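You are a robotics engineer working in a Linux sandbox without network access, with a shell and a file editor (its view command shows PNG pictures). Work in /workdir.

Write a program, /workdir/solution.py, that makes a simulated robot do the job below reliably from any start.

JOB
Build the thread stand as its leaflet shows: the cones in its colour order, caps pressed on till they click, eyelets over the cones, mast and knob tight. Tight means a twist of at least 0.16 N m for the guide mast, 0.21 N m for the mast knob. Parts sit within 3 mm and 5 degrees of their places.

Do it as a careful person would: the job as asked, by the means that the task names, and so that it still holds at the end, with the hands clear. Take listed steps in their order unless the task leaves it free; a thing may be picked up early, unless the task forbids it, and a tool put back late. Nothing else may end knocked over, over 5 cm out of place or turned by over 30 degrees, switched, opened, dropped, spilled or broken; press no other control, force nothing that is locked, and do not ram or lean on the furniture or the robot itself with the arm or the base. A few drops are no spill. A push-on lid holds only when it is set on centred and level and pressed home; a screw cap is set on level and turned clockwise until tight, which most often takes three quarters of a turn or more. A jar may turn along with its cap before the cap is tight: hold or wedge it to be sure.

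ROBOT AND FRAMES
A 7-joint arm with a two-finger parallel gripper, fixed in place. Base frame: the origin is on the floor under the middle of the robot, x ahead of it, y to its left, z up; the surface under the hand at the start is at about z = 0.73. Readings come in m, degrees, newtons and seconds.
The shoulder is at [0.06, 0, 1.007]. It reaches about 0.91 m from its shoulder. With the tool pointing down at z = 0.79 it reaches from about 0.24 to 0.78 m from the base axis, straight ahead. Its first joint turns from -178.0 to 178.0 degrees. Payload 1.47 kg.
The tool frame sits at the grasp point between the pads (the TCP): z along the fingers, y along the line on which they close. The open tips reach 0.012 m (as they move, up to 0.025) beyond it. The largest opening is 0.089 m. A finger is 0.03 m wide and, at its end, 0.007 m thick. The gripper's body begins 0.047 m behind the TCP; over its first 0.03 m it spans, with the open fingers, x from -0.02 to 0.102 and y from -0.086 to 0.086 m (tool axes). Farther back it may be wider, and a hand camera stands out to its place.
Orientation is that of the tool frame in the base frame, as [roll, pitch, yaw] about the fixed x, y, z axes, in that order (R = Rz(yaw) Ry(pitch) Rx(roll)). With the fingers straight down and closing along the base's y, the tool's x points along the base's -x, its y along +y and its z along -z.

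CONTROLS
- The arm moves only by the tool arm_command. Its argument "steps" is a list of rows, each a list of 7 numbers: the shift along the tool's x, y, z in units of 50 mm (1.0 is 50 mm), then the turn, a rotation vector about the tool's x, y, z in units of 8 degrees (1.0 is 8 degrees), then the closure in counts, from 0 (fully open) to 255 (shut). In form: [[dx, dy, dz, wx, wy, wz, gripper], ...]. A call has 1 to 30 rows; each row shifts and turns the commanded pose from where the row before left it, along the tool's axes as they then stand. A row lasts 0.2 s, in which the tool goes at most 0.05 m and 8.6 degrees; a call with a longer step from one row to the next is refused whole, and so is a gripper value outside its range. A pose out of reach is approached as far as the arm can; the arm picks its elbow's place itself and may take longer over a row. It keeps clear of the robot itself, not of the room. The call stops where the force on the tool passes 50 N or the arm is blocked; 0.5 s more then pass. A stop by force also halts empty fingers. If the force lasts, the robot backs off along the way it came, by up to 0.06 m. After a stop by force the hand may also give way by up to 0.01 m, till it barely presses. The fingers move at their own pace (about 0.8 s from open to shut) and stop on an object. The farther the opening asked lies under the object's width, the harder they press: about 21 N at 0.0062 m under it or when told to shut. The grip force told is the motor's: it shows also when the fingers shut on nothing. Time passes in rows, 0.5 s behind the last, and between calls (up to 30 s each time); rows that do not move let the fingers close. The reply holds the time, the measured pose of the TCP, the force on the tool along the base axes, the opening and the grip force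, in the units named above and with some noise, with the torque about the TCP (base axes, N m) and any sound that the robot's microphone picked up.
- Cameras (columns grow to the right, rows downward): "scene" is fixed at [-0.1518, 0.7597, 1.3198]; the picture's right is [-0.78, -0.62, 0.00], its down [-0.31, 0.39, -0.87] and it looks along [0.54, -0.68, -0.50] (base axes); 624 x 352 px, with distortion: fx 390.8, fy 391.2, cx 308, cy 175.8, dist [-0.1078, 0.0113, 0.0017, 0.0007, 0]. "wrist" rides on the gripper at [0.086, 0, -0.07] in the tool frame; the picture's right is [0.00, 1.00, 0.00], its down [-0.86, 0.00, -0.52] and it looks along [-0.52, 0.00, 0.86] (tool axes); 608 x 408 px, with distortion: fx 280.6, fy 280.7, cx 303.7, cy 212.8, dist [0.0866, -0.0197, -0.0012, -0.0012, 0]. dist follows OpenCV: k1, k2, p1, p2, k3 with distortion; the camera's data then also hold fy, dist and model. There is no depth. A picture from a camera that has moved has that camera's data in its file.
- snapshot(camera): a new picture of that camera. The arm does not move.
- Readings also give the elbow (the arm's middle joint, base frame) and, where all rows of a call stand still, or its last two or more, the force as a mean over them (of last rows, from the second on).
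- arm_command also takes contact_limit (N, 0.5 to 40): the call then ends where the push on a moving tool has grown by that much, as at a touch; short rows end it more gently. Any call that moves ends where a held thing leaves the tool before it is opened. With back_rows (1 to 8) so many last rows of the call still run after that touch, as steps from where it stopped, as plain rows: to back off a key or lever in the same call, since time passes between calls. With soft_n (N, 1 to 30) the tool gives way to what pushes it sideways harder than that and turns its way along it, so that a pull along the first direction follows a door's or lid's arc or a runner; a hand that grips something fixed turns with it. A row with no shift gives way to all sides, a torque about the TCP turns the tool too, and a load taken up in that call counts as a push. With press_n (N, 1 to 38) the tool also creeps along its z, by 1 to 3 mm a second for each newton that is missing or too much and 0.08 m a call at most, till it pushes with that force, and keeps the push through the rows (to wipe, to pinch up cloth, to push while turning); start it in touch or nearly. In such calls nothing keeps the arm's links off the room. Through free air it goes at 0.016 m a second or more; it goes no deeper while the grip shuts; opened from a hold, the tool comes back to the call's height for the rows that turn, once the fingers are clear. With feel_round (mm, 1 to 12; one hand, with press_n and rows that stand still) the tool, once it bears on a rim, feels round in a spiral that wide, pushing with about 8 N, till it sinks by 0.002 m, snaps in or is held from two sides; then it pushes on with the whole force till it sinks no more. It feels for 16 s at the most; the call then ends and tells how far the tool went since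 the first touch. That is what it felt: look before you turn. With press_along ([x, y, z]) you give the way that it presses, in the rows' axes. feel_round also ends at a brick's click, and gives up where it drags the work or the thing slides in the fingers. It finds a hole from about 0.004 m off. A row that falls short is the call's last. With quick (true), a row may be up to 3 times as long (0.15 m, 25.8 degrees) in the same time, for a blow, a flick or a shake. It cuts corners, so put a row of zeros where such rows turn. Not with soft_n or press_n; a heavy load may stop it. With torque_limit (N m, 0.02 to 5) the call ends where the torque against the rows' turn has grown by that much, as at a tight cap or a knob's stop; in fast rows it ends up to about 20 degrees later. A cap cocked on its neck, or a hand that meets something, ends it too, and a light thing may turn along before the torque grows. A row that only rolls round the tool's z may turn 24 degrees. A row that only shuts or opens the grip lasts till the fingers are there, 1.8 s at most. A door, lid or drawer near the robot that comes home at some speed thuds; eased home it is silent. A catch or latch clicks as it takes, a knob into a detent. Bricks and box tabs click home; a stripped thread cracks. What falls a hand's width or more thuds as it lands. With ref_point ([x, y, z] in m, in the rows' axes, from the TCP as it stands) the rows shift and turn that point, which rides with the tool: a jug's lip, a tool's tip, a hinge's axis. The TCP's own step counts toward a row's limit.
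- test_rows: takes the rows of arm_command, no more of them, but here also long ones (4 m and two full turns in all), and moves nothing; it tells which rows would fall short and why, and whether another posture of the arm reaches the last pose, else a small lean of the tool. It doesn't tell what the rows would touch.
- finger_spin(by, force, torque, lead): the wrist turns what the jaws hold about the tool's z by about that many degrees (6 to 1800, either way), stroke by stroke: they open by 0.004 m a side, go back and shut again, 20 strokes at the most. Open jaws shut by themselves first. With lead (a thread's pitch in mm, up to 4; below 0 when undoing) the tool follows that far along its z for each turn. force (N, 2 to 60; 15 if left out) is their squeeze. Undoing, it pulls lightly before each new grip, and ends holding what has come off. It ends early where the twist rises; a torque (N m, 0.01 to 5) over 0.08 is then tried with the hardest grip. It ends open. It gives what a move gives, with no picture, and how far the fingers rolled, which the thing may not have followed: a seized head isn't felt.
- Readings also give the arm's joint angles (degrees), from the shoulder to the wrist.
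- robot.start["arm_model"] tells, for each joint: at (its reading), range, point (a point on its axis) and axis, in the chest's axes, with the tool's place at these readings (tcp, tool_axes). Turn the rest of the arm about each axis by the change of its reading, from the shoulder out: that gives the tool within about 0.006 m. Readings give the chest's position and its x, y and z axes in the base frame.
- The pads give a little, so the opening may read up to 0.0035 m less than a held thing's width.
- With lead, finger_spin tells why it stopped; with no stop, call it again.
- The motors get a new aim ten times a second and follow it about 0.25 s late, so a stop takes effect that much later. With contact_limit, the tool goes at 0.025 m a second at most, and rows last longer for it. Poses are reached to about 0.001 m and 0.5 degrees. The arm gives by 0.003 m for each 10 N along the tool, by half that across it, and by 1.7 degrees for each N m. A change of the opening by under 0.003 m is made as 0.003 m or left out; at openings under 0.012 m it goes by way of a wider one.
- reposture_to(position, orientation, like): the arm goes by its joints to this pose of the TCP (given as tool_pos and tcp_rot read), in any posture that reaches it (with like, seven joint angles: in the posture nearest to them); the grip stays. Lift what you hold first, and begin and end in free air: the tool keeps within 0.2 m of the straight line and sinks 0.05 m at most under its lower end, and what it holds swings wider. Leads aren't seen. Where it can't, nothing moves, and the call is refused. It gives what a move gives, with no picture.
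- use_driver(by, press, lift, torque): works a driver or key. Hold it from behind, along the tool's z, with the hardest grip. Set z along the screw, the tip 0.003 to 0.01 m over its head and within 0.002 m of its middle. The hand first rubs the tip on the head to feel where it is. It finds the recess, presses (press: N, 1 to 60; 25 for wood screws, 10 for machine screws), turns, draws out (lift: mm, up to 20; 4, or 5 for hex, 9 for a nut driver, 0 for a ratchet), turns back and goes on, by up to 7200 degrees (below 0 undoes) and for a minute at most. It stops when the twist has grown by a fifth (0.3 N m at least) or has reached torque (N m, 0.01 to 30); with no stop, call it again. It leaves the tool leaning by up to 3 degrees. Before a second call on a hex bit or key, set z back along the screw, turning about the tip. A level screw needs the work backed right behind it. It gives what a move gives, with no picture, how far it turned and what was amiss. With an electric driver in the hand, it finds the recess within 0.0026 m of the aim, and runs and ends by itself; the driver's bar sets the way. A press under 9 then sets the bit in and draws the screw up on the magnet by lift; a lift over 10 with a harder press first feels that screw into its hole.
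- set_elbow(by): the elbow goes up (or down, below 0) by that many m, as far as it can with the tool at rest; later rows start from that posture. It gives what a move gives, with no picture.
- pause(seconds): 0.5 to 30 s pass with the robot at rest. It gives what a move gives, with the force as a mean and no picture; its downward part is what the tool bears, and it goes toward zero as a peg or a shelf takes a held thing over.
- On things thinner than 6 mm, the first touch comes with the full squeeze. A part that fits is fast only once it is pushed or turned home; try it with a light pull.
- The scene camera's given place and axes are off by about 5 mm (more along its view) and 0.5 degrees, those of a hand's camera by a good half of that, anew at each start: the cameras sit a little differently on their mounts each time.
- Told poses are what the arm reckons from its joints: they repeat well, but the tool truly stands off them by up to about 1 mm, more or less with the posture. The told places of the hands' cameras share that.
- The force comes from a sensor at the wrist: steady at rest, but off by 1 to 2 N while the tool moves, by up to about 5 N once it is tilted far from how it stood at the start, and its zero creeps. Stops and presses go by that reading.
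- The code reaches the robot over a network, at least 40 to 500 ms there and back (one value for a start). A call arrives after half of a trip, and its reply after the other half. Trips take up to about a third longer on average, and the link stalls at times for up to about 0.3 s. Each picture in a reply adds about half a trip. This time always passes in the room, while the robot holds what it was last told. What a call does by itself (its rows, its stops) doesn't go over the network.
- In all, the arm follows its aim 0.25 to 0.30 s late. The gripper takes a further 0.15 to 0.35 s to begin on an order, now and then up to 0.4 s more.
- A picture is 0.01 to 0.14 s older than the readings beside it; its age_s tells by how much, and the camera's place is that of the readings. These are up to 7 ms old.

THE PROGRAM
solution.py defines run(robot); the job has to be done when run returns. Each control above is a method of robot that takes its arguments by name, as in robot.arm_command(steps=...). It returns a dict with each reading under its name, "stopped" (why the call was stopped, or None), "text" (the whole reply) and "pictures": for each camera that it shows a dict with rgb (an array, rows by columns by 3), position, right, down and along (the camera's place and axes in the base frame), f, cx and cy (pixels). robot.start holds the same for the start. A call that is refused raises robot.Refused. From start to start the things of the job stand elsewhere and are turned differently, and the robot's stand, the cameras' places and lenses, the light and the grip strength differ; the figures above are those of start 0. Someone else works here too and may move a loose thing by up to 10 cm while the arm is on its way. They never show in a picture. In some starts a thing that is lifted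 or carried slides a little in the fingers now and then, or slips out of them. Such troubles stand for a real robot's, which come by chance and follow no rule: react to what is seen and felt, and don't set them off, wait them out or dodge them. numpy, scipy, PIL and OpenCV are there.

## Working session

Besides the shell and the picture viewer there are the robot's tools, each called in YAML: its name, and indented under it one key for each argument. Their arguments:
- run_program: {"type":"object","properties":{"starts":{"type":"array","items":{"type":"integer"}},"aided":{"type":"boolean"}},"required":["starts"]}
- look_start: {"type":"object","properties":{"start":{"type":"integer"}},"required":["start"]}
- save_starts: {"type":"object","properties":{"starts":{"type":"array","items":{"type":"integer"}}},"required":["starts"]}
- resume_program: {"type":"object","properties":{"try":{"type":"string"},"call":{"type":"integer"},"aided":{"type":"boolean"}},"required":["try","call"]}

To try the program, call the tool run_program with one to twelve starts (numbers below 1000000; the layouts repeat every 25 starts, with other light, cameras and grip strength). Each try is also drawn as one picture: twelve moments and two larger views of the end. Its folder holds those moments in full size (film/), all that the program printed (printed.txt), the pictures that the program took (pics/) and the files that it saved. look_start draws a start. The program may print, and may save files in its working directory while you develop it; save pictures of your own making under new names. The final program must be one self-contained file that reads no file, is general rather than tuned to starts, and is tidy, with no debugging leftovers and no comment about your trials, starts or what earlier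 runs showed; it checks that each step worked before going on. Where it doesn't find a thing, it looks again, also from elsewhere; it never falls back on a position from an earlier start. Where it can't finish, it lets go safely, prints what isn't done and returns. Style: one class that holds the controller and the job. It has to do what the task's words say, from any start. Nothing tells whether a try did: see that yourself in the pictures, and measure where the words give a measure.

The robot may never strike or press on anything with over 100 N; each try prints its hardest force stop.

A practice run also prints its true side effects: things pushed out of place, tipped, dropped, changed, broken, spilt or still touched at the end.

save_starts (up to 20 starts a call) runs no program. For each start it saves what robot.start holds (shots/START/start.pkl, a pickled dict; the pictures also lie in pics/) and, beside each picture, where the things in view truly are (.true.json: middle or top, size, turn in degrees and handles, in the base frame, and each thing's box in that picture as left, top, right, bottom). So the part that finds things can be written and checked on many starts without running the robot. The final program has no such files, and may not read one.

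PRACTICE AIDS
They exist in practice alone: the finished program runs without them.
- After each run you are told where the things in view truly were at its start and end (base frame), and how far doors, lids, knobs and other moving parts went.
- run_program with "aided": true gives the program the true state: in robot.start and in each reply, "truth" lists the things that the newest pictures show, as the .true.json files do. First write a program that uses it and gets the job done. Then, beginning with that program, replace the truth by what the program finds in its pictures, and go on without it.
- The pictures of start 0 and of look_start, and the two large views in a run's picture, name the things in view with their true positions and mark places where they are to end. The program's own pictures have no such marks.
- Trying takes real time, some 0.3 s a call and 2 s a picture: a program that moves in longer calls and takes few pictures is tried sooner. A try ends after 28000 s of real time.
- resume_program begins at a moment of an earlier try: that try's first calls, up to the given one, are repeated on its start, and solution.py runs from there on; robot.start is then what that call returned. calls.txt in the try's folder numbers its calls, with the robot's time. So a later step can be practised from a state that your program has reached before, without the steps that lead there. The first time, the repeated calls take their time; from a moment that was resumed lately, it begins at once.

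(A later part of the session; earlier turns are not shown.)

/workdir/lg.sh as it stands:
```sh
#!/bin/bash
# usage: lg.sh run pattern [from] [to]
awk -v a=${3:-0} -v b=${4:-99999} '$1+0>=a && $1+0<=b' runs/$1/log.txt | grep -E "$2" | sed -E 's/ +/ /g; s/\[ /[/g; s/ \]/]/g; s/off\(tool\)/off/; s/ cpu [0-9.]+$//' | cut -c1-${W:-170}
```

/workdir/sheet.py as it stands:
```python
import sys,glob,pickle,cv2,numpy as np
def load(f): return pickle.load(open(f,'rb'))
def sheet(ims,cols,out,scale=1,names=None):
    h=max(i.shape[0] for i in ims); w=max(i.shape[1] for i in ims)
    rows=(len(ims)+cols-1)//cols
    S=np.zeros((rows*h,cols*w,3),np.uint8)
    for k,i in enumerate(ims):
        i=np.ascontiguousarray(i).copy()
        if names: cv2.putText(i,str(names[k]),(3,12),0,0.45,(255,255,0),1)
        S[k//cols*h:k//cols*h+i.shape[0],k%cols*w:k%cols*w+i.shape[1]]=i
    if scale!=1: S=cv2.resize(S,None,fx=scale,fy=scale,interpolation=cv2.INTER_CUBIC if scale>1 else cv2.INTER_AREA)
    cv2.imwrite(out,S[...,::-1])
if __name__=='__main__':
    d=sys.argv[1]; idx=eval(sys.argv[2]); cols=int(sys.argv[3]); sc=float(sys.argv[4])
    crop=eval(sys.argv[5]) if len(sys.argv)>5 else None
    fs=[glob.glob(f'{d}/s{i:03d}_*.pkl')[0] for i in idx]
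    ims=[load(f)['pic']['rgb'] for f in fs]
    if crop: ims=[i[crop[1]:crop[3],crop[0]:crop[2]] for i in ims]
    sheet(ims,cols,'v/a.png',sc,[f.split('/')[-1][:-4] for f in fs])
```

```bash
cd /workdir; sed -n 1,360p src/d_job.py
```

```text
# ---------------------------------------------------------------- the controller and the job

# Where the survey looks, in the base's frame: x, y, the camera's bearing, the hand's lean.
SURVEY = ((-80, -20, -90, 0), (-60, -170, -90, 10), (37, -300, 180, 15), (37, 0, 180, 15), (37, 300, 180, 15),
          (-60, 200, 90, 10))
SEARCH_ORDER = (*COLOURS, 'cap', 'knob', 'guide', 'mast', 'seat', 'pin')
BEARINGS = np.arange(0, 360, 10.0)
WORKSPACE = 630.0  # The hand stays this near the base to either side: a wall may stand at the table's end.


class ThreadStandBuilder:
    """Moves the arm, keeps a model of the table, and builds the stand. A step that goes wrong raises RuntimeError."""

    def __init__(self, robot):
        self.robot = robot
        model = robot.start['arm_model']
        chest = np.array(robot.start['chest position']) * 1000, np.array(robot.start['chest axes']).T
        self.arm = Record(at=np.array(model['at']), ranges=np.array(model['range']),
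                          points=placed(chest, np.array(model['point']) * 1000), axes=unit(np.array(model['axis']) @ chest[1].T),
                          tool=compose(chest, (np.array(model['tcp']) * 1000, np.array(model['tool_axes']).T)))
        self.read(robot.start)
        self.closure = 0
        self.clicked = False
        self.mount = np.zeros(3), np.eye(3)
        self.base = self.leaflet = self.mat = self.held = self.taken_at = None
        self.floor = self.ground = np.full(MAP_SIZE, TABLE_Z + 280, np.float32)
        self.parts = [Record(kind=kind, shape=SHAPES[kind], handling=HANDLING[kind], pose=None, fitted=False, grasp=None)
                      for kind in SEARCH_ORDER for _ in range(4 if kind in ('cap', 'seat', 'pin') else 1)]
        self.mirages = []
        self.first_views = []

    # ------------------------------------------------------------ moving

    def read(self, reply):
        self.tool = np.array(reply['tool_pos']) * 1000, Rotation.from_euler('xyz', reply['tcp_rot'], degrees=True).as_matrix()
        self.force = np.array(reply.get('mean force', reply['contact_force']))
        self.opening = reply['opening'] * 1000
        self.joints = np.array(reply['joint angles'])
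        self.stopped = reply['stopped'] or ''
        self.report = reply['text']

    def send(self, steps, **limits):
        """Runs rows of (shift, turn) in the tool's axes. Tells whether one of the limits ended them."""
        rows = [[*(np.asarray(step, float) / [50, 50, 50, 8, 8, 8]).tolist(), self.closure] for step in steps]
        for first in range(0, len(rows), 30):
            self.read(self.robot.arm_command(steps=rows[first:first + 30], **limits))
            self.clicked |= 'snap' in self.report
            if self.stopped:
                break
        if self.held and (self.opening < 4 or 'left the tool' in self.stopped):
            raise RuntimeError(f'the {self.held.kind} slipped out of the fingers')
        if self.stopped and not limits:
            raise RuntimeError(f'the arm was stopped: {self.stopped}')
        return bool(self.stopped)

    def set_opening(self, opening):
        self.closure = int(np.clip(round((88.9 - opening) / 0.349), 0, 255))

    def grip(self, opening):
        self.set_opening(opening)
        self.send([np.zeros(6)])

    def shift(self, vector, step=10.0, **limits):
        count = int(np.linalg.norm(vector) / step) + 1
        return self.send([np.r_[vector @ self.tool[1] / count, 0, 0, 0]] * count, **limits)

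    def wrist(self):
        """The camera's bearing against the azimuth, counted as the last joint has it."""
        joint = 180 - self.joints[6]
        return joint + wrapped(to_polar(*self.tool)[3] - joint)

    def route(self, goal):
        """The arc round the robot from the tool to a pose, as rows of polar poses."""
        start, end = to_polar(*self.tool), to_polar(*goal)
        start[3] = self.wrist()
        if abs(wrapped(end[3] - start[3])) < 8:
            end[3] = start[3] + wrapped(end[3] - start[3])
        return np.linspace(start, end, 70)

    def follow(self, route, step, **limits):
        """Goes along a route, easing in and out."""
        def steps(rows):
            positions, rotations = from_polar(rows)
            return np.c_[np.einsum('ni,nij->nj', np.diff(positions, axis=0), rotations[:-1]),
                         rotation_vector(rotations[:-1].transpose(0, 2, 1) @ rotations[1:])]

        way = np.r_[0, np.cumsum((np.linalg.norm(steps(route).reshape(-1, 2, 3), axis=2) / [step, 7.5]).max(1) + 1e-6)]
        count = int(way[-1]) + 1
        marks = np.cumsum(np.r_[0, 0.5, np.ones(count - 1), 0.5] if count > 1 else [0, 1]) / count * way[-1]
        return self.send(steps(np.transpose([np.interp(marks, way, column) for column in route.T])), **limits)

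    def glide(self, goal, step=25.0, **limits):
        return self.follow(self.route(goal), step, **limits)

    def clear_route(self, goal):
        """The lowest route that passes over everything and is within reach. It may begin and end above the poses."""
        widest = max(self.opening, 88.9 - 0.349 * self.closure)
        points = np.vstack([hand_points(widest), box_points((-15, -widest / 2, 23), (15, widest / 2, 24), 8)])
        if self.held:
            points = np.vstack([points, placed(self.held.grasp, self.held.shape.sparse)])
        heights, options = widened(np.maximum(self.heights(), self.base[0][2] + 5), 14), []
        for bow in (0, -50, -100, -160, 50):
            route = self.route(goal)
            route[:, 0] += bow * np.sin(np.linspace(0, np.pi, len(route)))
            positions, rotations = from_polar(route)
            need = route[:, 2] + lift_needed(positions, rotations, points, heights, 16)
            way = np.r_[0, np.cumsum(np.linalg.norm(np.diff(positions + rotations @ CAMERA, axis=0), axis=1))]
            route[:, 2] = (need - 1.5 * (np.abs(way - way[:, None]) - 20).clip(0)).max(1)
            short = ~solve_arm(self.arm, *from_polar(route[::4]))[2] | (route[::4, 0] < 270)
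            options.append((route[:, 2].mean() + route[:, 2].max() + abs(bow) / 3 + 30 * short.sum(), route))
        return min(options, key=lambda option: option[0])[1]

    def travel(self, goal):
        """Goes up as far as the things on the way ask, across, and down to a pose."""
        for _ in range(4):
            route = self.clear_route(goal)
            if route[0, 2] > self.tool[0][2] + 3:
                self.shift(UP * (route[0, 2] - self.tool[0][2]), 30)
                route += np.outer(np.linspace(1, 0, len(route)) ** 4, self.route(goal)[0] - route[0])
            self.follow(route, 40)
            if np.linalg.norm((self.tool[0] - goal[0])[:2]) < 12:
                if np.linalg.norm(self.tool[0] - goal[0]) > 2:
                    self.glide(goal)
                return
        raise RuntimeError('the arm fell short of a pose')

    def unwind(self):
        """Brings the elbow back over the arm, high above the table."""
        self.shift(UP * max(1090 - self.tool[0][2], 0), 30)
        azimuth = to_polar(*self.tool)[1]
        wrist = np.clip(self.wrist(), 70, 290)
        position = SHOULDER + 450 * level_axes([azimuth])[0] + 1100 * UP
        self.read(self.robot.reposture_to(position=(position / 1000).tolist(),
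                                          orientation=[180.0, 0.0, float(wrapped(azimuth + wrist + 180))],
                                          like=[float(azimuth), 0, 0, 100, 0, 80, float(180 - wrist)]))

    # ------------------------------------------------------------ room and reach

    def heights(self, without=None):
        """The height map of all that stands on the table."""
        return raised(self.ground, *(placed(part.pose, part.shape.dense) for part in self.parts
                                     if part.pose and part is not without and part is not self.held))

    def rate(self, positions, rotations, opening, maps):
        """For tool poses: how much higher the hand has to be, and a cost that is infinite out of reach."""
        points = hand_points(opening)
        margins = np.clip((fingertip(opening) - points[:, 2]) / 8, 2, 7)
        lifts = lift_needed(positions, rotations, points, maps.near, margins)
        positions = positions + lifts[:, None] * UP
        world = positions[:, None] + points @ rotations.transpose(0, 2, 1)
        index = cells(world)
        crowding = sum(np.sqrt((wide[index] + 1 > world[..., 2]).sum(1)) * weight for wide, weight in zip(maps.wide, (1.0, 0.4)))
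        joints, places, reached = solve_arm(self.arm, positions, rotations)
        forearm = places[:, 3:4] + np.linspace(0, 1, 12)[:, None] * (places[:, 4:5] - places[:, 3:4])
        reached &= (forearm[..., 2] - 65 > maps.arm[cells(forearm)]).all(1)
        reached &= np.linalg.norm((world - SHOULDER)[..., :2], axis=-1).min(1) > 125
        reached &= np.abs((world - self.base[0]) @ self.base[1][:, 1]).max(1) < WORKSPACE
        strain = (np.abs(joints[:, 6]) - 140).clip(0) / 5 + (35 - joints[:, 5]).clip(0) / 5 + (62 - joints[:, 3]).clip(0) / 3
        return lifts, np.where(reached, crowding + strain, np.inf)

    def maps(self, heights, others=None, reach=4):
        """Height maps widened for the hand's least and its comfortable clearance, and for the forearm's."""
        others = heights if others is None else others
        return Record(near=widened(heights, reach), wide=[widened(others, 8), widened(others, 14)],
                      arm=cv2.dilate(heights, np.ones((55, 55), np.uint8)))

    def upright_at(self, point, opening):
        """The best pose with the fingers straight down and the TCP over this point."""
        positions, rotations = np.tile(point, (len(BEARINGS), 1)), tool_axes(BEARINGS, 0.0)
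        lifts, costs = self.rate(positions, rotations, opening, self.maps(self.heights()))
        return point, rotations[np.argmin(costs + lifts + np.abs(to_polar(positions, rotations)[:, 3] - self.wrist()) / 90)]

    # ------------------------------------------------------------ looking

    def snap(self):
        return make_view(self.robot.snapshot(camera='wrist')['pictures']['wrist'], self.tool, self.opening, self.mount)

    def look_at(self, point, distance, bearing, lean=0.0, subject=None):
        """Takes a picture of a point, as nearly from the wanted side as room and reach allow."""
        turns, tips = (grid.ravel() for grid in np.meshgrid(np.arange(-180, 180, 15.0), [0, 15, -15, 30, -30]))
        rotations = tool_axes(bearing + turns, lean + tips)
        eyes = point - rotations @ unit(np.array([-0.36, 0, 1])) * distance
        positions = eyes - rotations @ CAMERA
        heights = self.heights(subject)
        lifts, costs = self.rate(positions, rotations, 89, self.maps(self.heights() + 16, reach=14))
        sight = point + np.linspace(0.12, 0.9, 60)[:, None] * (eyes + lifts[:, None] * UP - point)[:, None]
        hidden = (widened(heights, 8)[cells(sight)] > sight[..., 2]).any(1)
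        costs += np.abs(turns) / 15 + np.abs(tips) / 8 + lifts / 12 + 8 * hidden
        best = np.argmin(costs)
        if np.isinf(costs[best]):
            return self.look_at(point + unit((SHOULDER - point) * [1, 1, 0]) * 60, distance, bearing, lean, subject)
        self.set_opening(89)
        self.travel((positions[best] + UP * lifts[best], rotations[best]))
        return self.snap()

    def look_round(self, point, distance, count, subject=None):
        """Pictures of a point from several sides, beginning at the side that the wrist is nearest to."""
        wrists = np.linspace(75, 285, 3)[:count]
        wrists = wrists if self.wrist() < 180 else 360 - wrists
        return [self.look_at(point, distance, heading(point - SHOULDER) + wrist, 0, subject) for wrist in wrists]

    def find_base(self):
        """Looks round from where the hand is, since the room beyond the table is not known."""
        view = make_view(self.robot.start['pictures']['wrist'], self.tool, self.opening, self.mount)
        self.unwind()
        azimuth = to_polar(*self.tool)[1]
        for swing, wrist in ((0, 270), (0, 180), (0, 90), (12, 60), (12, 300), (-12, 300), (-12, 60), (0, 120), (0, 240)):
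            self.base = match_base([view])
            if self.base:
                return
            self.glide([axis[0] for axis in from_polar(np.array([[460, azimuth + swing, 1090, wrist, 0, 0]]))], 40)
            view = self.snap()
        raise RuntimeError('the base is not in sight')

    def survey(self):
        bearing = heading(self.base[1][:, 0])
        places = SURVEY if self.wrist() > 180 else SURVEY[::-1]
        return [self.look_at(placed(self.base, (x, y, -BASE_THICKNESS)), 430, bearing + turn, lean) for x, y, turn, lean in places]

    def calibrate(self, views, rise):
        """Fits the camera's mount and the base's pose to the base's holes; its height may be off by about rise."""
        self.base, self.mount = refine(BASE, self.base, views, [20, 20, rise, 0.01, 0.01, 5], mount=self.mount,
                                       reaches=(8, 6, 4, 3, 2, 1.5, 1.5))
        if quality(BASE, self.base, views) < 0.8:
            raise RuntimeError('the holes of the base do not agree between the pictures')

    def chart(self, stands=()):
        """Draws the height maps of what parts can lie on, and of all that stays where it is."""
        table = np.full(MAP_SIZE, self.base[0][2] - BASE_THICKNESS - MAT_THICKNESS, np.float32)
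        level = self.base[0][2] - BASE_THICKNESS
        self.mat[:, 2] = level
        clouds = {kind: [placed((np.r_[pose[0][:2], level], pose[1]), STANDS[kind]) for other, pose in stands if other == kind]
                  for kind in STANDS}
        self.floor = raised(table, self.mat, placed(self.base, PLATE.dense), *clouds['guide'])
        self.ground = raised(self.floor, placed(self.leaflet, LEAFLET.dense), *clouds['pin'], *clouds['mast'])

    def feel_base(self):
        """Takes the base's height from a touch with the shut fingers."""
        self.set_opening(0)
        self.travel(self.upright_at(placed(self.base, (12, 0, fingertip(0) + 18)), 0))
        if not self.shift(-UP * 32, 2.5, contact_limit=3):
            raise RuntimeError('the fingers did not touch the base')
        self.base[0][2] = self.tool[0][2] - fingertip(0)
        self.shift(UP * 20)

    def explore(self):
        """Finds the base, the surroundings and the parts, and returns the cones' order."""
        self.find_base()
        self.base[0][2] = TABLE_Z + MAT_THICKNESS + BASE_THICKNESS
        views = self.survey()
        self.calibrate(views, 1.0)
        self.mat, self.leaflet = match_mat(self.base, views), match_leaflet(self.base, views)
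        self.chart()
        self.locate(views)
        bearing = heading(self.base[1][:, 0])
        turns = (60, -70) if self.wrist() < 180 else (-70, 60)
        close = [self.look_at(self.base[0], 200, bearing + turns[0], -20)]
        self.feel_base()
        close.append(self.look_at(self.base[0], 200, bearing + turns[1], -20))
        self.calibrate(views + close, 0.1)
        self.first_views = views
        for part in self.parts:
            if part.pose:
                part.pose = refine(part.shape, part.pose, views, [3, 3, 1, 0.5, 0.5, 1])
        self.chart([(part.kind, part.pose if part.kind == 'guide' else (part.pose[0], self.base[1]))
                    for part in self.parts if part.pose and part.kind in STANDS])
        return self.read_leaflet(views + close)

    def read_leaflet(self, views):
        for turn in (None, 35, -35, 60, -60):
            if turn is not None:
                patch = placed(self.leaflet, LEAFLET_CONES.mean(0))
                views = [self.look_at(patch, 280, heading(self.leaflet[1][:, 0]) + turn, -15)]
            orders = [order for order in (read_colours(self.leaflet, view) for view in views) if order]
            if orders and orders.count(orders[0]) == len(orders):
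                return orders[0]
        raise RuntimeError('the leaflet could not be read')

    def spots(self, centre, reach, step):
        """Places round a centre where a part could rest."""
        offsets = np.arange(-reach, reach + 1, step)
        spots = centre + np.stack(np.meshgrid(offsets, offsets, 0), -1).reshape(-1, 3)
        spots = spots[self.on_table(spots)]
        spots[:, 2] = self.floor[cells(spots)]
        return spots

    def on_table(self, points):
        local = placed(inverse(self.base), points)
        return (np.abs(local[:, 0] + 10) < 235) & (np.abs(local[:, 1]) < 560) & (self.ground[cells(points)] < self.base[0][2] + 8)

    def locate(self, views, centre=None, reach=620):
        """Searches the pictures for the parts that are missing."""
        centre = self.base[0] if centre is None else centre
        spots = self.spots(centre, reach, 4.0)
        for kind in SEARCH_ORDER:
            missing = [part for part in self.parts if part.kind == kind and not part.pose]
            if not missing or not len(spots):
                continue
            shape = SHAPES[kind]
            taken = [(part.shape, part.pose) for part in self.parts if part.pose] + self.mirages
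            seen = covered(views, [part for part in self.parts if part.pose and part.kind in COLOURS and shape.paint != 'white'])
            poses = search(shape, seen, guesses(kind, seen, spots, self.ground), len(missing), taken)
            if shape.paint == 'steel' and self.first_views:
                rods = fallen_rods(kind, seen, self.base[0][2] - BASE_THICKNESS + 6, self.ground,
                                   lambda points: self.on_table(points) & (np.abs(points - centre).max(1) < reach + 50))
                poses += search(shape, seen, rods, len(missing), taken, self.first_views)
                poses.sort(key=lambda pose: -quality(shape, pose, seen))
            for part, pose in zip(missing, poses):
                part.pose = pose

    def recover(self, part, centre):
        """Looks for a part that is not where it was, first round a centre and then all over the table."""
        part.pose = None
        centre = np.r_[centre[:2], self.base[0][2] - BASE_THICKNESS]
        for reach in (170, 620):
            views = self.look_round(centre, 340, 3) if reach < 200 else self.survey()
            doubted = [(other, other.pose) for other in self.parts if other.pose and not other.fitted and
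                       np.abs(other.pose[0] - centre).max() < reach - 20 and quality(other.shape, other.pose, views) < 0.6]
            for other, _ in doubted:
                other.pose = None
            self.locate(views, centre, reach)
            for other, pose in doubted:
                other.pose = other.pose or pose
            if part.pose:
                return

    def examine(self, part, views):
        """Takes a loose part's exact pose from close pictures. Tells whether they show it."""
        shape, middle = part.shape, placed(part.pose, part.shape.middle)
        if quality(shape, part.pose, views) < 0.7:
            taken = [(other.shape, other.pose) for other in self.parts if other.pose and other is not part]
            families = [(part.pose[0][None], part.pose[1][None])]
            if shape.paint != 'steel' or part.pose[1][2, 2] > 0.9:
                families += guesses(part.kind, views, self.spots(middle, 18, 3.0), self.ground)
            found = search(shape, views, families, 1, taken)
            if not found:
                return False
            part.pose = found[0]
        part.pose = settle(part.kind, part.pose, views, self.floor)
        return quality(shape, part.pose, views) > 0.6

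    def rests_squarely(self, part):
        under = widened(self.floor, 6)[cells(placed(part.pose, part.shape.sparse))]
        lowest = -widened(-self.floor, 6)[cells(placed(part.pose, part.shape.sparse))]
        return part.pose[1][2, 2] > 0.97 and (part.kind in STANDS or under.max() - lowest.min() < 3)

    # ------------------------------------------------------------ planning grasps

    def pick_options(self, part, leans, maps):
        """For each lean of the hand against the part's axis, the best way to take it: cost, tool pose, grasp."""
        handling, opening = part.handling, part.handling.width + maps.spare
        level = heading(part.pose[1].T @ UP) if part.pose[1][2, 2] < 0.9999 else 0.0
        spins = np.array([180.0]) if part.kind == 'guide' else level + BEARINGS
        point = placed(part.pose, handling.point)
        for lean in leans:
            frames = spun(part.pose, spins)[1]
            rotations = frames @ tool_axes(0.0, lean)
            usable = (np.abs(rotations[:, 2, 1]) < 0.2) & (rotations[:, 2, 2] < -0.4)
```

```bash
cd /workdir; sed -n 360,700p src/d_job.py
```

```text
            usable = (np.abs(rotations[:, 2, 1]) < 0.2) & (rotations[:, 2, 2] < -0.4)
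            if not usable.any():
                continue
            frames, rotations = frames[usable], rotations[usable]
            positions = point - rotations[:, :, 2] * (fingertip(handling.width) - handling.bite)
            lifts, costs = self.rate(positions, rotations, opening, maps)
            across, bites = -lifts * rotations[:, 2, 0], handling.bite + lifts * rotations[:, 2, 2]
            costs[(np.abs(across) > 13) | (bites < 2)] = np.inf
            costs += (np.abs(across) / 2 + 6 * (1 - bites / handling.bite) + 20 * np.abs(rotations[:, 2, 1]) +
                      np.abs(to_polar(positions, rotations)[:, 3] - self.wrist()) / 60)
            best = np.argmin(costs)
            if np.isfinite(costs[best]):
                tool = positions[best] + UP * lifts[best], rotations[best]
                frame = part.pose[1] if part.kind == 'guide' else frames[best]
                yield costs[best], lean, tool, compose(inverse(tool), (part.pose[0], frame))

    def place_option(self, part, grasp, goal, maps, most_lift, wrist):
        """The best turn of the hand for bringing a held part to a goal: cost, tool pose, and the lift it needs."""
        turns = turned(np.multiply.outer([0.0] if part.kind == 'guide' else BEARINGS, UP))
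        rotations = turns @ goal[1] @ grasp[1].T
        positions = goal[0] - rotations @ grasp[0]
        lifts, costs = self.rate(positions, rotations, part.handling.width + 12, maps)
        costs += np.where(lifts > most_lift, np.inf, lifts / 6) + np.abs(to_polar(positions, rotations)[:, 3] - wrist) / 60
        best = np.argmin(costs)
        return costs[best], (positions[best], rotations[best]), lifts[best]

    def plan(self, part, goals, leans, most_lift):
        """The best way to take a part and bring it to one of the goals, or None."""
        heights, others = self.heights(), self.heights(part)
        there = self.maps(others)
        for reach, spare in ((4, 17), (2, 10)):
            here = self.maps(heights, others, reach)
            here.spare = spare
            best = Record(cost=np.inf)
            for cost, lean, tool, grasp in self.pick_options(part, leans, here):
                cost += abs(lean) / 4
                for goal in goals:
                    if cost < best.cost:
                        wrist = 325 if part.kind in TIGHT else to_polar(*tool)[3]
                        extra, place, lift = self.place_option(part, grasp, goal, there, most_lift, wrist)
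                        if cost + extra < best.cost:
                            best = Record(cost=cost + extra, pick=tool, grasp=grasp, place=place, lift=lift,
                                          opening=part.handling.width + spare)
            if np.isfinite(best.cost):
                return best
        return None

    def plan_fitting(self, part, goal):
        return self.plan(part, [goal], part.handling.leans, 90 if part.kind == 'seat' else 1.5)

    def plan_tidying(self, part):
        """A way to set a part down on a free spot, as nearly upright as the hand can turn it."""
        if part.kind in ('guide', 'pin'):
            return None
        others = self.heights(part)
        clearance = cv2.distanceTransform((np.abs(others - self.mat[0, 2]) < 1).astype(np.uint8), cv2.DIST_L2, 5) * MAP_CELL
        spots = self.mat[::97]
        merit = (np.minimum(clearance[cells(spots)], 70) - np.linalg.norm(spots - part.pose[0], axis=1) / 20 -
                 np.abs(np.linalg.norm((spots - SHOULDER)[:, :2], axis=1) - 470) / 10)
        spot, tilt = spots[np.argmax(merit)], angle_between(UP, part.pose[1][:, 2])
        for rest in (0, 20, 40, 85) if part.shape.length < 30 else (0,):
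            rotations = turned(np.outer([rest, -rest] if rest else [0], [0.0, 1.0, 0.0]))
            goals = [(spot + UP * depth_below_middle(part.shape, rotation) - rotation @ part.shape.middle, rotation)
                     for rotation in rotations]
            plan = self.plan(part, goals, np.arange(-180, 180, 6.0), 9 if part.shape.length < 30 else 1)
            if plan and (not rest or rest < tilt - 30):
                return plan
        return None

    # ------------------------------------------------------------ handling parts

    def hover_over(self, pose, least, part):
        """Goes above a pose, at least so high, and takes a picture."""
        points = hand_points(88.9 - 0.349 * self.closure if not self.held else self.opening)
        lift = lift_needed(pose[0][None], pose[1][None], points, widened(self.heights(), 4 if self.held else 10), 10)[0]
        self.travel(lifted(pose, max(lift, least)))
        return self.snap()

    def take(self, part, goal):
        """Looks at a part closely and grips it. Returns the plan and whether it leads to the goal itself."""
        views, plan = [], None
        for _ in range(4):
            if not views and (plan is False or not self.rests_squarely(part)):
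                views = self.look_round(placed(part.pose, part.shape.middle), 190 + part.shape.length / 2, 2, part)
                if not self.examine(part, views):
                    raise RuntimeError(f'the {part.kind} is not where it was')
            direct = self.plan_fitting(part, goal)
            plan = direct or self.plan_tidying(part) or False
            if not plan and views:
                return None, False
            if not plan:
                continue
            above = compose(inverse(self.tool), plan.pick)
            if views and views[-1].tool is self.tool and np.linalg.norm((self.tool[0] - plan.pick[0])[:2]) < 8 and \
                    np.linalg.norm(rotation_vector(above[1])) < 22:
                break
            self.set_opening(plan.opening)
            view = self.hover_over(plan.pick, 45, part)
            views = [*(views[:2] if quality(part.shape, part.pose, [view]) > 0.5 else ()), view]
            if not self.examine(part, views):
                raise RuntimeError(f'the {part.kind} is not where it was')
        self.set_opening(plan.opening)
        self.glide(lifted(plan.pick, self.tool[0][2] - plan.pick[0][2]))
        if self.glide(plan.pick, 5, contact_limit=4):
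            self.shift(UP * 0.7)
        if self.tool[0][2] > plan.pick[0][2] + 4:
            raise RuntimeError(f'the fingers met something above the {part.kind}')
        self.grip(0)
        if not -5 < self.opening - part.handling.width < 4:
            raise RuntimeError(f'the fingers did not close on the {part.kind}')
        point = placed(compose(inverse(self.tool), part.pose), part.handling.point) * [1, 0, 1]
        part.grasp = point - plan.grasp[1] @ part.handling.point, plan.grasp[1]
        self.held, self.taken_at = part, self.tool
        self.shift(UP * 30, 8)
        return plan, bool(direct)

    def release(self):
        part, self.held = self.held, None
        part.pose = compose(self.tool, part.grasp)
        self.grip(self.opening + 12)

    def check_hold(self, view):
        """Takes the held part's pose in the fingers from a picture."""
        shape, axes = self.held.shape, self.tool[1]
        before = compose(self.tool, self.held.grasp)
        steady = refine(shape, before, [view], [0.7, 0.4, 0.5, 0.3, 0.5, 0.3], axes)
        slid = climb(shape, before, [view], [3, 0, 6, 0, 7, 0], axes, 7, 250)
        slid = refine(shape, slid, [view], [1.5, 0.4, 3, 0.3, 3, 0.3], axes)
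        lead = sum(score(shape, slid, [view]) - score(shape, steady, [view]) for score in (quality, sharpness))
        self.held.grasp = compose(inverse(self.tool), slid if lead > 0.1 else steady)

    def upright_hold(self, place, grasp, foot):
        """The tool pose that gives the held part the orientation that the plan meant, with its foot at a point."""
        wanted, now = place[1] @ grasp[1], place[1] @ self.held.grasp[1]
        turn = wanted @ now.T if self.held.kind == 'guide' else facing(wanted[:, 2]) @ facing(now[:, 2]).T
        return foot - turn @ place[1] @ self.held.grasp[0], turn @ place[1]

    def set_down(self, plan):
        self.check_hold(self.hover_over(plan.place, 35, self.held))
        place = self.upright_hold(plan.place, plan.grasp, placed(plan.place, plan.grasp[0]))
        self.glide(lifted(place, 15 + plan.lift), 10)
        self.glide(lifted(place, plan.lift if plan.lift > 1 else -3), 2.5, contact_limit=3)
        self.release()
        self.shift(UP * 30, 8)

    def aim(self, part, goal, view):
        """Where the axis is on which a part goes, by the picture from above it."""
        if part.kind in ('mast', 'pin'):
            base = refine(BASE, self.base, [view], [1, 1, 0.1, 0.01, 0.01, 0.05])
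            return placed(compose(base, inverse(self.base)), goal[0])
        shape, foot = {'seat': (SHAPES['pin'], -20), 'cap': (PIN_END, -20), 'guide': (SHAPES['mast'], 0),
                       'knob': (MAST_END, 0)}.get(part.kind, (None, 0))
        if shape is None:
            return goal[0]
        pose = np.r_[goal[0][:2], self.base[0][2] + foot], np.eye(3)
        seen = covered([view], [part])
        pose = climb(shape, pose, seen, [1, 1, 0, 0, 0, 0], rounds=3, count=60)
        pose = refine(shape, pose, seen, [1, 1, 0.2, 0.3, 0.3, 0.01])
        return placed(pose, UP * shape.length) if quality(shape, pose, seen) > 0.55 else goal[0]

    def foot(self):
        return placed(self.tool, self.held.grasp[0])

    def enter(self, axis, lowest):
        """Pecks with the held part round an axis until it goes on, down to the height lowest at most.
        Tells whether it did."""
        handling, level = self.held.handling, self.base[0][2]
        offsets = np.stack(np.meshgrid(*[np.arange(-3, 3.1, 0.2)] * 2), -1)
        spread = np.sum(offsets ** 2, -1)
        odds = np.exp(-spread / 0.8) + 0.03 * np.exp(-spread / 5)
        for _ in range(12):
            target = axis[:2] + offsets.reshape(-1, 2)[cv2.GaussianBlur(odds, (0, 0), 1.7).argmax()]
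            for _ in range(3):
                miss = target - self.foot()[:2]
                if np.linalg.norm(miss) > 0.7:
                    self.shift(np.r_[miss, 0])
            self.shift(np.r_[(target - self.foot()[:2]) / 2, level + handling.rim - 3 - self.foot()[2]], 2, contact_limit=3)
            if not self.stopped:
                self.shift(UP * (level + lowest - self.foot()[2]), 4, contact_limit=4)
            if self.is_on(lowest):
                return True
            if abs(self.foot()[2] - level - handling.rim) > 2.5:
                self.check_hold(self.snap())
                if self.is_on(lowest):
                    return True
            odds *= 1 - 0.9 * np.exp(-(np.sum((axis[:2] + offsets - self.foot()[:2]) ** 2, -1) / 0.3) ** 2)
            self.shift(UP * 3)
        return False

    def is_on(self, lowest):
        return self.foot()[2] - self.base[0][2] < max(self.held.handling.entered, lowest + 2)

    def screw_down(self, part):
        """Turns the held part clockwise, stroke by stroke, until it is tight."""
        axis = self.foot()
        for _ in range(16):
            count = int((self.wrist() - 35) / 24)
            if self.send([(0, 0, THREAD_PITCH / 15, 0, 0, 24)] * count, torque_limit=0.12):
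                break
            self.held = None
            self.grip(part.handling.width + 10)
            self.send([(0, 0, 0, 0, 0, -24)] * int((335 - self.wrist()) / 24))
            self.glide((np.r_[axis[:2], self.tool[0][2]], tool_axes(heading(-self.tool[1][:, 0]), 0.0)))
            self.grip(0)
            if self.opening < part.handling.width - 5:
                raise RuntimeError(f'the {part.kind} came off')
        self.held = None
        for _ in range(3):
            self.read(self.robot.finger_spin(by=300, force=20, torque=TIGHT[part.kind], lead=THREAD_PITCH))
            self.set_opening(part.handling.width + 14)
            if 'rose to the t' in self.report:
                return
        raise RuntimeError(f'the {part.kind} did not get tight')

    def press(self, most):
        """Pushes straight down in small steps till a click, and eases off again."""
        start, rest = self.tool[0], self.force
        while not self.clicked and (self.force - rest)[2] < most and self.tool[0][2] > start[2] - 5:
            self.shift(np.r_[(start - self.tool[0])[:2], -1.5], 1)
        self.shift(np.r_[(start - self.tool[0])[:2] - 0.15 * (self.force - rest)[:2], 0.3 * (self.force - rest)[2]], 3)

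    def press_on(self, cap):
        if not self.clicked:
            self.press(23)
        self.release()
        if not self.clicked:
            self.shift(UP * 30)
            self.grip(0)
            self.glide(self.upright_at(cap.pose[0] + UP * (cap.shape.length + fingertip(0) + 12), 0))
            self.shift(-UP * 22, 2.5, contact_limit=3)
            self.press(36)
        if not self.clicked:
            raise RuntimeError('a cap did not click')

    def fit(self, part, plan, goal):
        """Brings the held part onto its counterpart and makes it fast."""
        handling, level = part.handling, self.base[0][2]
        clear = handling.rim + handling.guide_in
        for _ in range(3):
            view = self.hover_over(lifted(plan.place, clear - handling.home), handling.hover - handling.guide_in, part)
            self.check_hold(view)
            axis = self.aim(part, goal, view)
            if part.kind == 'pin':
                self.glide(self.upright_hold(plan.place, plan.grasp, np.r_[axis[:2], level + 15]), 5, contact_limit=3)
                self.check_hold(self.snap())
            self.glide(self.upright_hold(plan.place, plan.grasp, np.r_[axis[:2], level + clear + 6]), 5, contact_limit=3)
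            self.clicked = False
            if self.enter(axis, handling.home + plan.lift if plan.lift > 1.5 else handling.home - 4):
                break
            self.shift(UP * (level + clear + 20 - self.foot()[2]), 5)
        else:
            raise RuntimeError(f'the {part.kind} would not go on')
        if part.kind in TIGHT:
            self.screw_down(part)
        elif part.kind == 'cap':
            self.press_on(part)
        else:
            self.release()
        part.pose = goal
        self.shift(UP * 45, 12)

    def sits(self, part, goal, views):
        """Whether the pictures show a part at its place."""
        shape = part.shape
        if part.kind in ('seat', *COLOURS):
            shape = Record(**{**vars(shape), 'marks': shape.marks[:0]})
        views = covered(views, [other for other in self.parts if other.fitted and other.kind in COLOURS and other is not part])
        pose = climb(shape, goal, views, [0.3, 0.3, 4, 0, 0, 0], rounds=4, count=60)
        pose = refine(shape, pose, views, [0.5, 0.5, 3] + [3 if part.kind == 'guide' else 0.5] * 3)
        return quality(shape, pose, views) > 0.6 and np.abs(pose[0] - goal[0]).max() < 3

    # ------------------------------------------------------------ the job

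    def attempt(self, part, goal):
        """One go at fitting a part. It may only get it into a better position."""
        plan, direct = self.take(part, goal)
        if direct:
            self.fit(part, plan, goal)
            part.fitted = self.sits(part, goal, [self.snap()]) or \
                self.sits(part, goal, self.look_round(placed(goal, part.shape.middle), 220, 2, part))
            if not part.fitted:
                raise RuntimeError(f'the {part.kind} does not sit at its place')
        elif plan:
            self.set_down(plan)
            self.recover(part, part.pose[0])
        else:
            self.parts.sort(key=lambda other: other is part)

    def let_go(self):
        """Puts back what the hand still holds, and lifts the open hand clear."""
        try:
            if self.held and self.opening > 4:
                self.travel(lifted(self.taken_at, 40))
                self.glide(lifted(self.taken_at, -3), 3, contact_limit=3)
        except (RuntimeError, self.robot.Refused) as trouble:
            print(f'Could not put the {self.held.kind} back, as {trouble}.')
            if self.opening > 4:
                self.send([np.r_[-4 * UP @ self.tool[1], 0, 0, 0]] * 90, contact_limit=3)
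        self.held = None
        self.grip(self.opening + 14)
        self.shift(UP * 40, 10, contact_limit=20)

    def step(self, kind, place):
        goal = compose(self.base, (place + UP * HANDLING[kind].home, np.eye(3)))
        for _ in range(8):
            loose = [part for part in self.parts if part.kind == kind and not part.fitted]
            part = next((part for part in loose if part.pose), loose[0])
            if abs(self.joints[2]) > 40:
                self.unwind()
            try:
                if not part.pose:
                    self.recover(part, self.base[0])
                if part.pose:
                    self.attempt(part, goal)
            except (RuntimeError, self.robot.Refused) as trouble:
                print(f'Trying again, as {trouble}.')
                where = self.tool[0] if self.held and self.opening < 4 or not part.pose else part.pose[0]
                self.let_go()
                self.recover(part, where)
            if part.fitted:
                return
        raise RuntimeError(f'the {kind} could not be fitted')

    def steps(self, colours):
        return [('mast', STUD), *((kind, hole) for kind in ('pin', 'seat') for hole in HOLES), *zip(colours, HOLES),
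                *(('cap', hole) for hole in HOLES), ('guide', STUD), ('knob', STUD)]

    def build(self):
        try:
            for kind, place in self.steps(self.explore()):
                self.step(kind, place)
            print('The thread stand is built.')
        except (RuntimeError, self.robot.Refused) as trouble:
            self.let_go()
            print(f'Stopped, as {trouble}. Not fitted:', ', '.join(part.kind for part in self.parts if not part.fitted))
        self.shift(UP * max(1080 - self.tool[0][2], 0), 30)


def run(robot):
    ThreadStandBuilder(robot).build()
```

```bash
cd /workdir; cat tv.py; ls runs | tail -20; ./lg.sh 013_start18 'STEP|PRINT' | head -60
```

```text
import pickle,glob,sys,time,os,types
import numpy as np,cv2
np.set_printoptions(precision=2,suppress=True,linewidth=170)
for f in sorted(glob.glob('/workdir/src/*.py')): exec(compile(open(f).read(),f,'exec'))
from sheet import sheet
I0=(np.zeros(3),np.eye(3))
def load(d,mount=I0):
    V=[]
    for f in sorted(glob.glob(d+'/s[0-9]*.pkl')):
        x=pickle.load(open(f,'rb')); r=x['r']
        if x['pic']['rgb'].shape[1]==624 and x['pic']['rgb'].shape[0]==352: continue
        tool=(np.array(r['tool_pos'])*1000,Rotation.from_euler('xyz',r['tcp_rot'],degrees=True).as_matrix())
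        v=make_view(x['pic'],tool,r['opening']*1000,mount); v.name=f.split('/')[-1][:-4]; v.truth=x['truth']; V.append(v)
    return V
def draw(v,items,sc=2,crop=None):
    im=cv2.resize(v.rgb.astype(np.uint8),None,fx=sc,fy=sc,interpolation=cv2.INTER_CUBIC)
    for sh,p in items:
        P,N,L,K=contour(sh,p[0][None],p[1][None],v.eye)
        for u,l,k in zip(project(v,P[0]),L[0],K):
            if l>0 and np.abs(u).max()<2000: cv2.circle(im,tuple(np.round((u+0.5)*sc-0.5).astype(int).tolist()),1 if sc>1 else 0,[(0,255,0),(255,255,0),(255,0,255),(0,255,255),(255,255,255)][k],-1)
    if crop is not None:
        c,r=crop; u=((project(v,c)+0.5)*sc).astype(int); im=cv2.copyMakeBorder(im,r,r,r,r,0); u=np.clip(u,0,np.array(im.shape[1::-1])-2*r); im=im[u[1]:u[1]+2*r,u[0]:u[0]+2*r]
    return im
def truebase(truth):
    g=[t for t in truth if t['name']=='thread guide'][0]; R=turned(UP*(g['yaw']+90))
    return np.r_[np.array(g['centre'][:2])*1000,765]+R@[139.5,0,0],R
def mv(m): return np.r_[m[0],Rotation.from_matrix(m[1]).as_rotvec(degrees=True)]
def loadrun(d,idx=None):
    S=pickle.load(open(f'/workdir/runs/{d}/snaps.pk','rb')); V=[]
    for n,x in enumerate(S):
        if idx is not None and n not in idx: continue
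        pic=dict(x['pic'],rgb=cv2.imread(f'/workdir/runs/{d}/p{n:03d}.png')[...,::-1].copy())
        v=make_view(pic,x['tool'],x['opening'],x['mount']); v.n=n; v.truth=x['truth']; v.parts=x['parts']; v.base=x['base']; v.opening=x['opening']; V.append(v)
    return V
009_start22
009_start25
009_start5
009_start75
009_start8
010_start0
010_start20
010_start8
011_start0
011_start20
011_start8
012_start0
012_start20
012_start5
013_start0
013_start11
013_start18
013_start2
013_start5
013_start8
 82 c25 === STEP mast [60. 0. 0.] real 184
 186 c68 === STEP pin [0. 114. 0.] real 384
 222 c87 === STEP pin [0. 38. 0.] real 436
 270 c111 === STEP pin [0. -38. 0.] real 492
 306 c130 === STEP pin [0. -114. 0.] real 540
 341 c149 === STEP seat [0. 114. 0.] real 586
 380 c167 === STEP seat [0. 38. 0.] real 641
 428 c188 === STEP seat [0. -38. 0.] real 703
 497 c216 === STEP seat [0. -114. 0.] real 797
 551 c239 === STEP red [0. 114. 0.] real 852
 588 c256 === STEP yellow [0. 38. 0.] real 903
 631 c275 === STEP blue [0. -38. 0.] real 969
 670 c293 === STEP green [0. -114. 0.] real 1029
 719 c312 === STEP cap [0. 114. 0.] real 1102
 765 c338 === STEP cap [0. 38. 0.] real 1230
 812 c364 === STEP cap [0. -38. 0.] real 1351
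 868 c396 === STEP cap [0. -114. 0.] real 1458
 965 c436 PRINT Trying again, as the fingers met something above the cap.
1147 c547 PRINT Trying again, as a cap did not click.
1248 c588 PRINT Stopped, as the cap could not be fitted. Not fitted: knob, guide, cap
```

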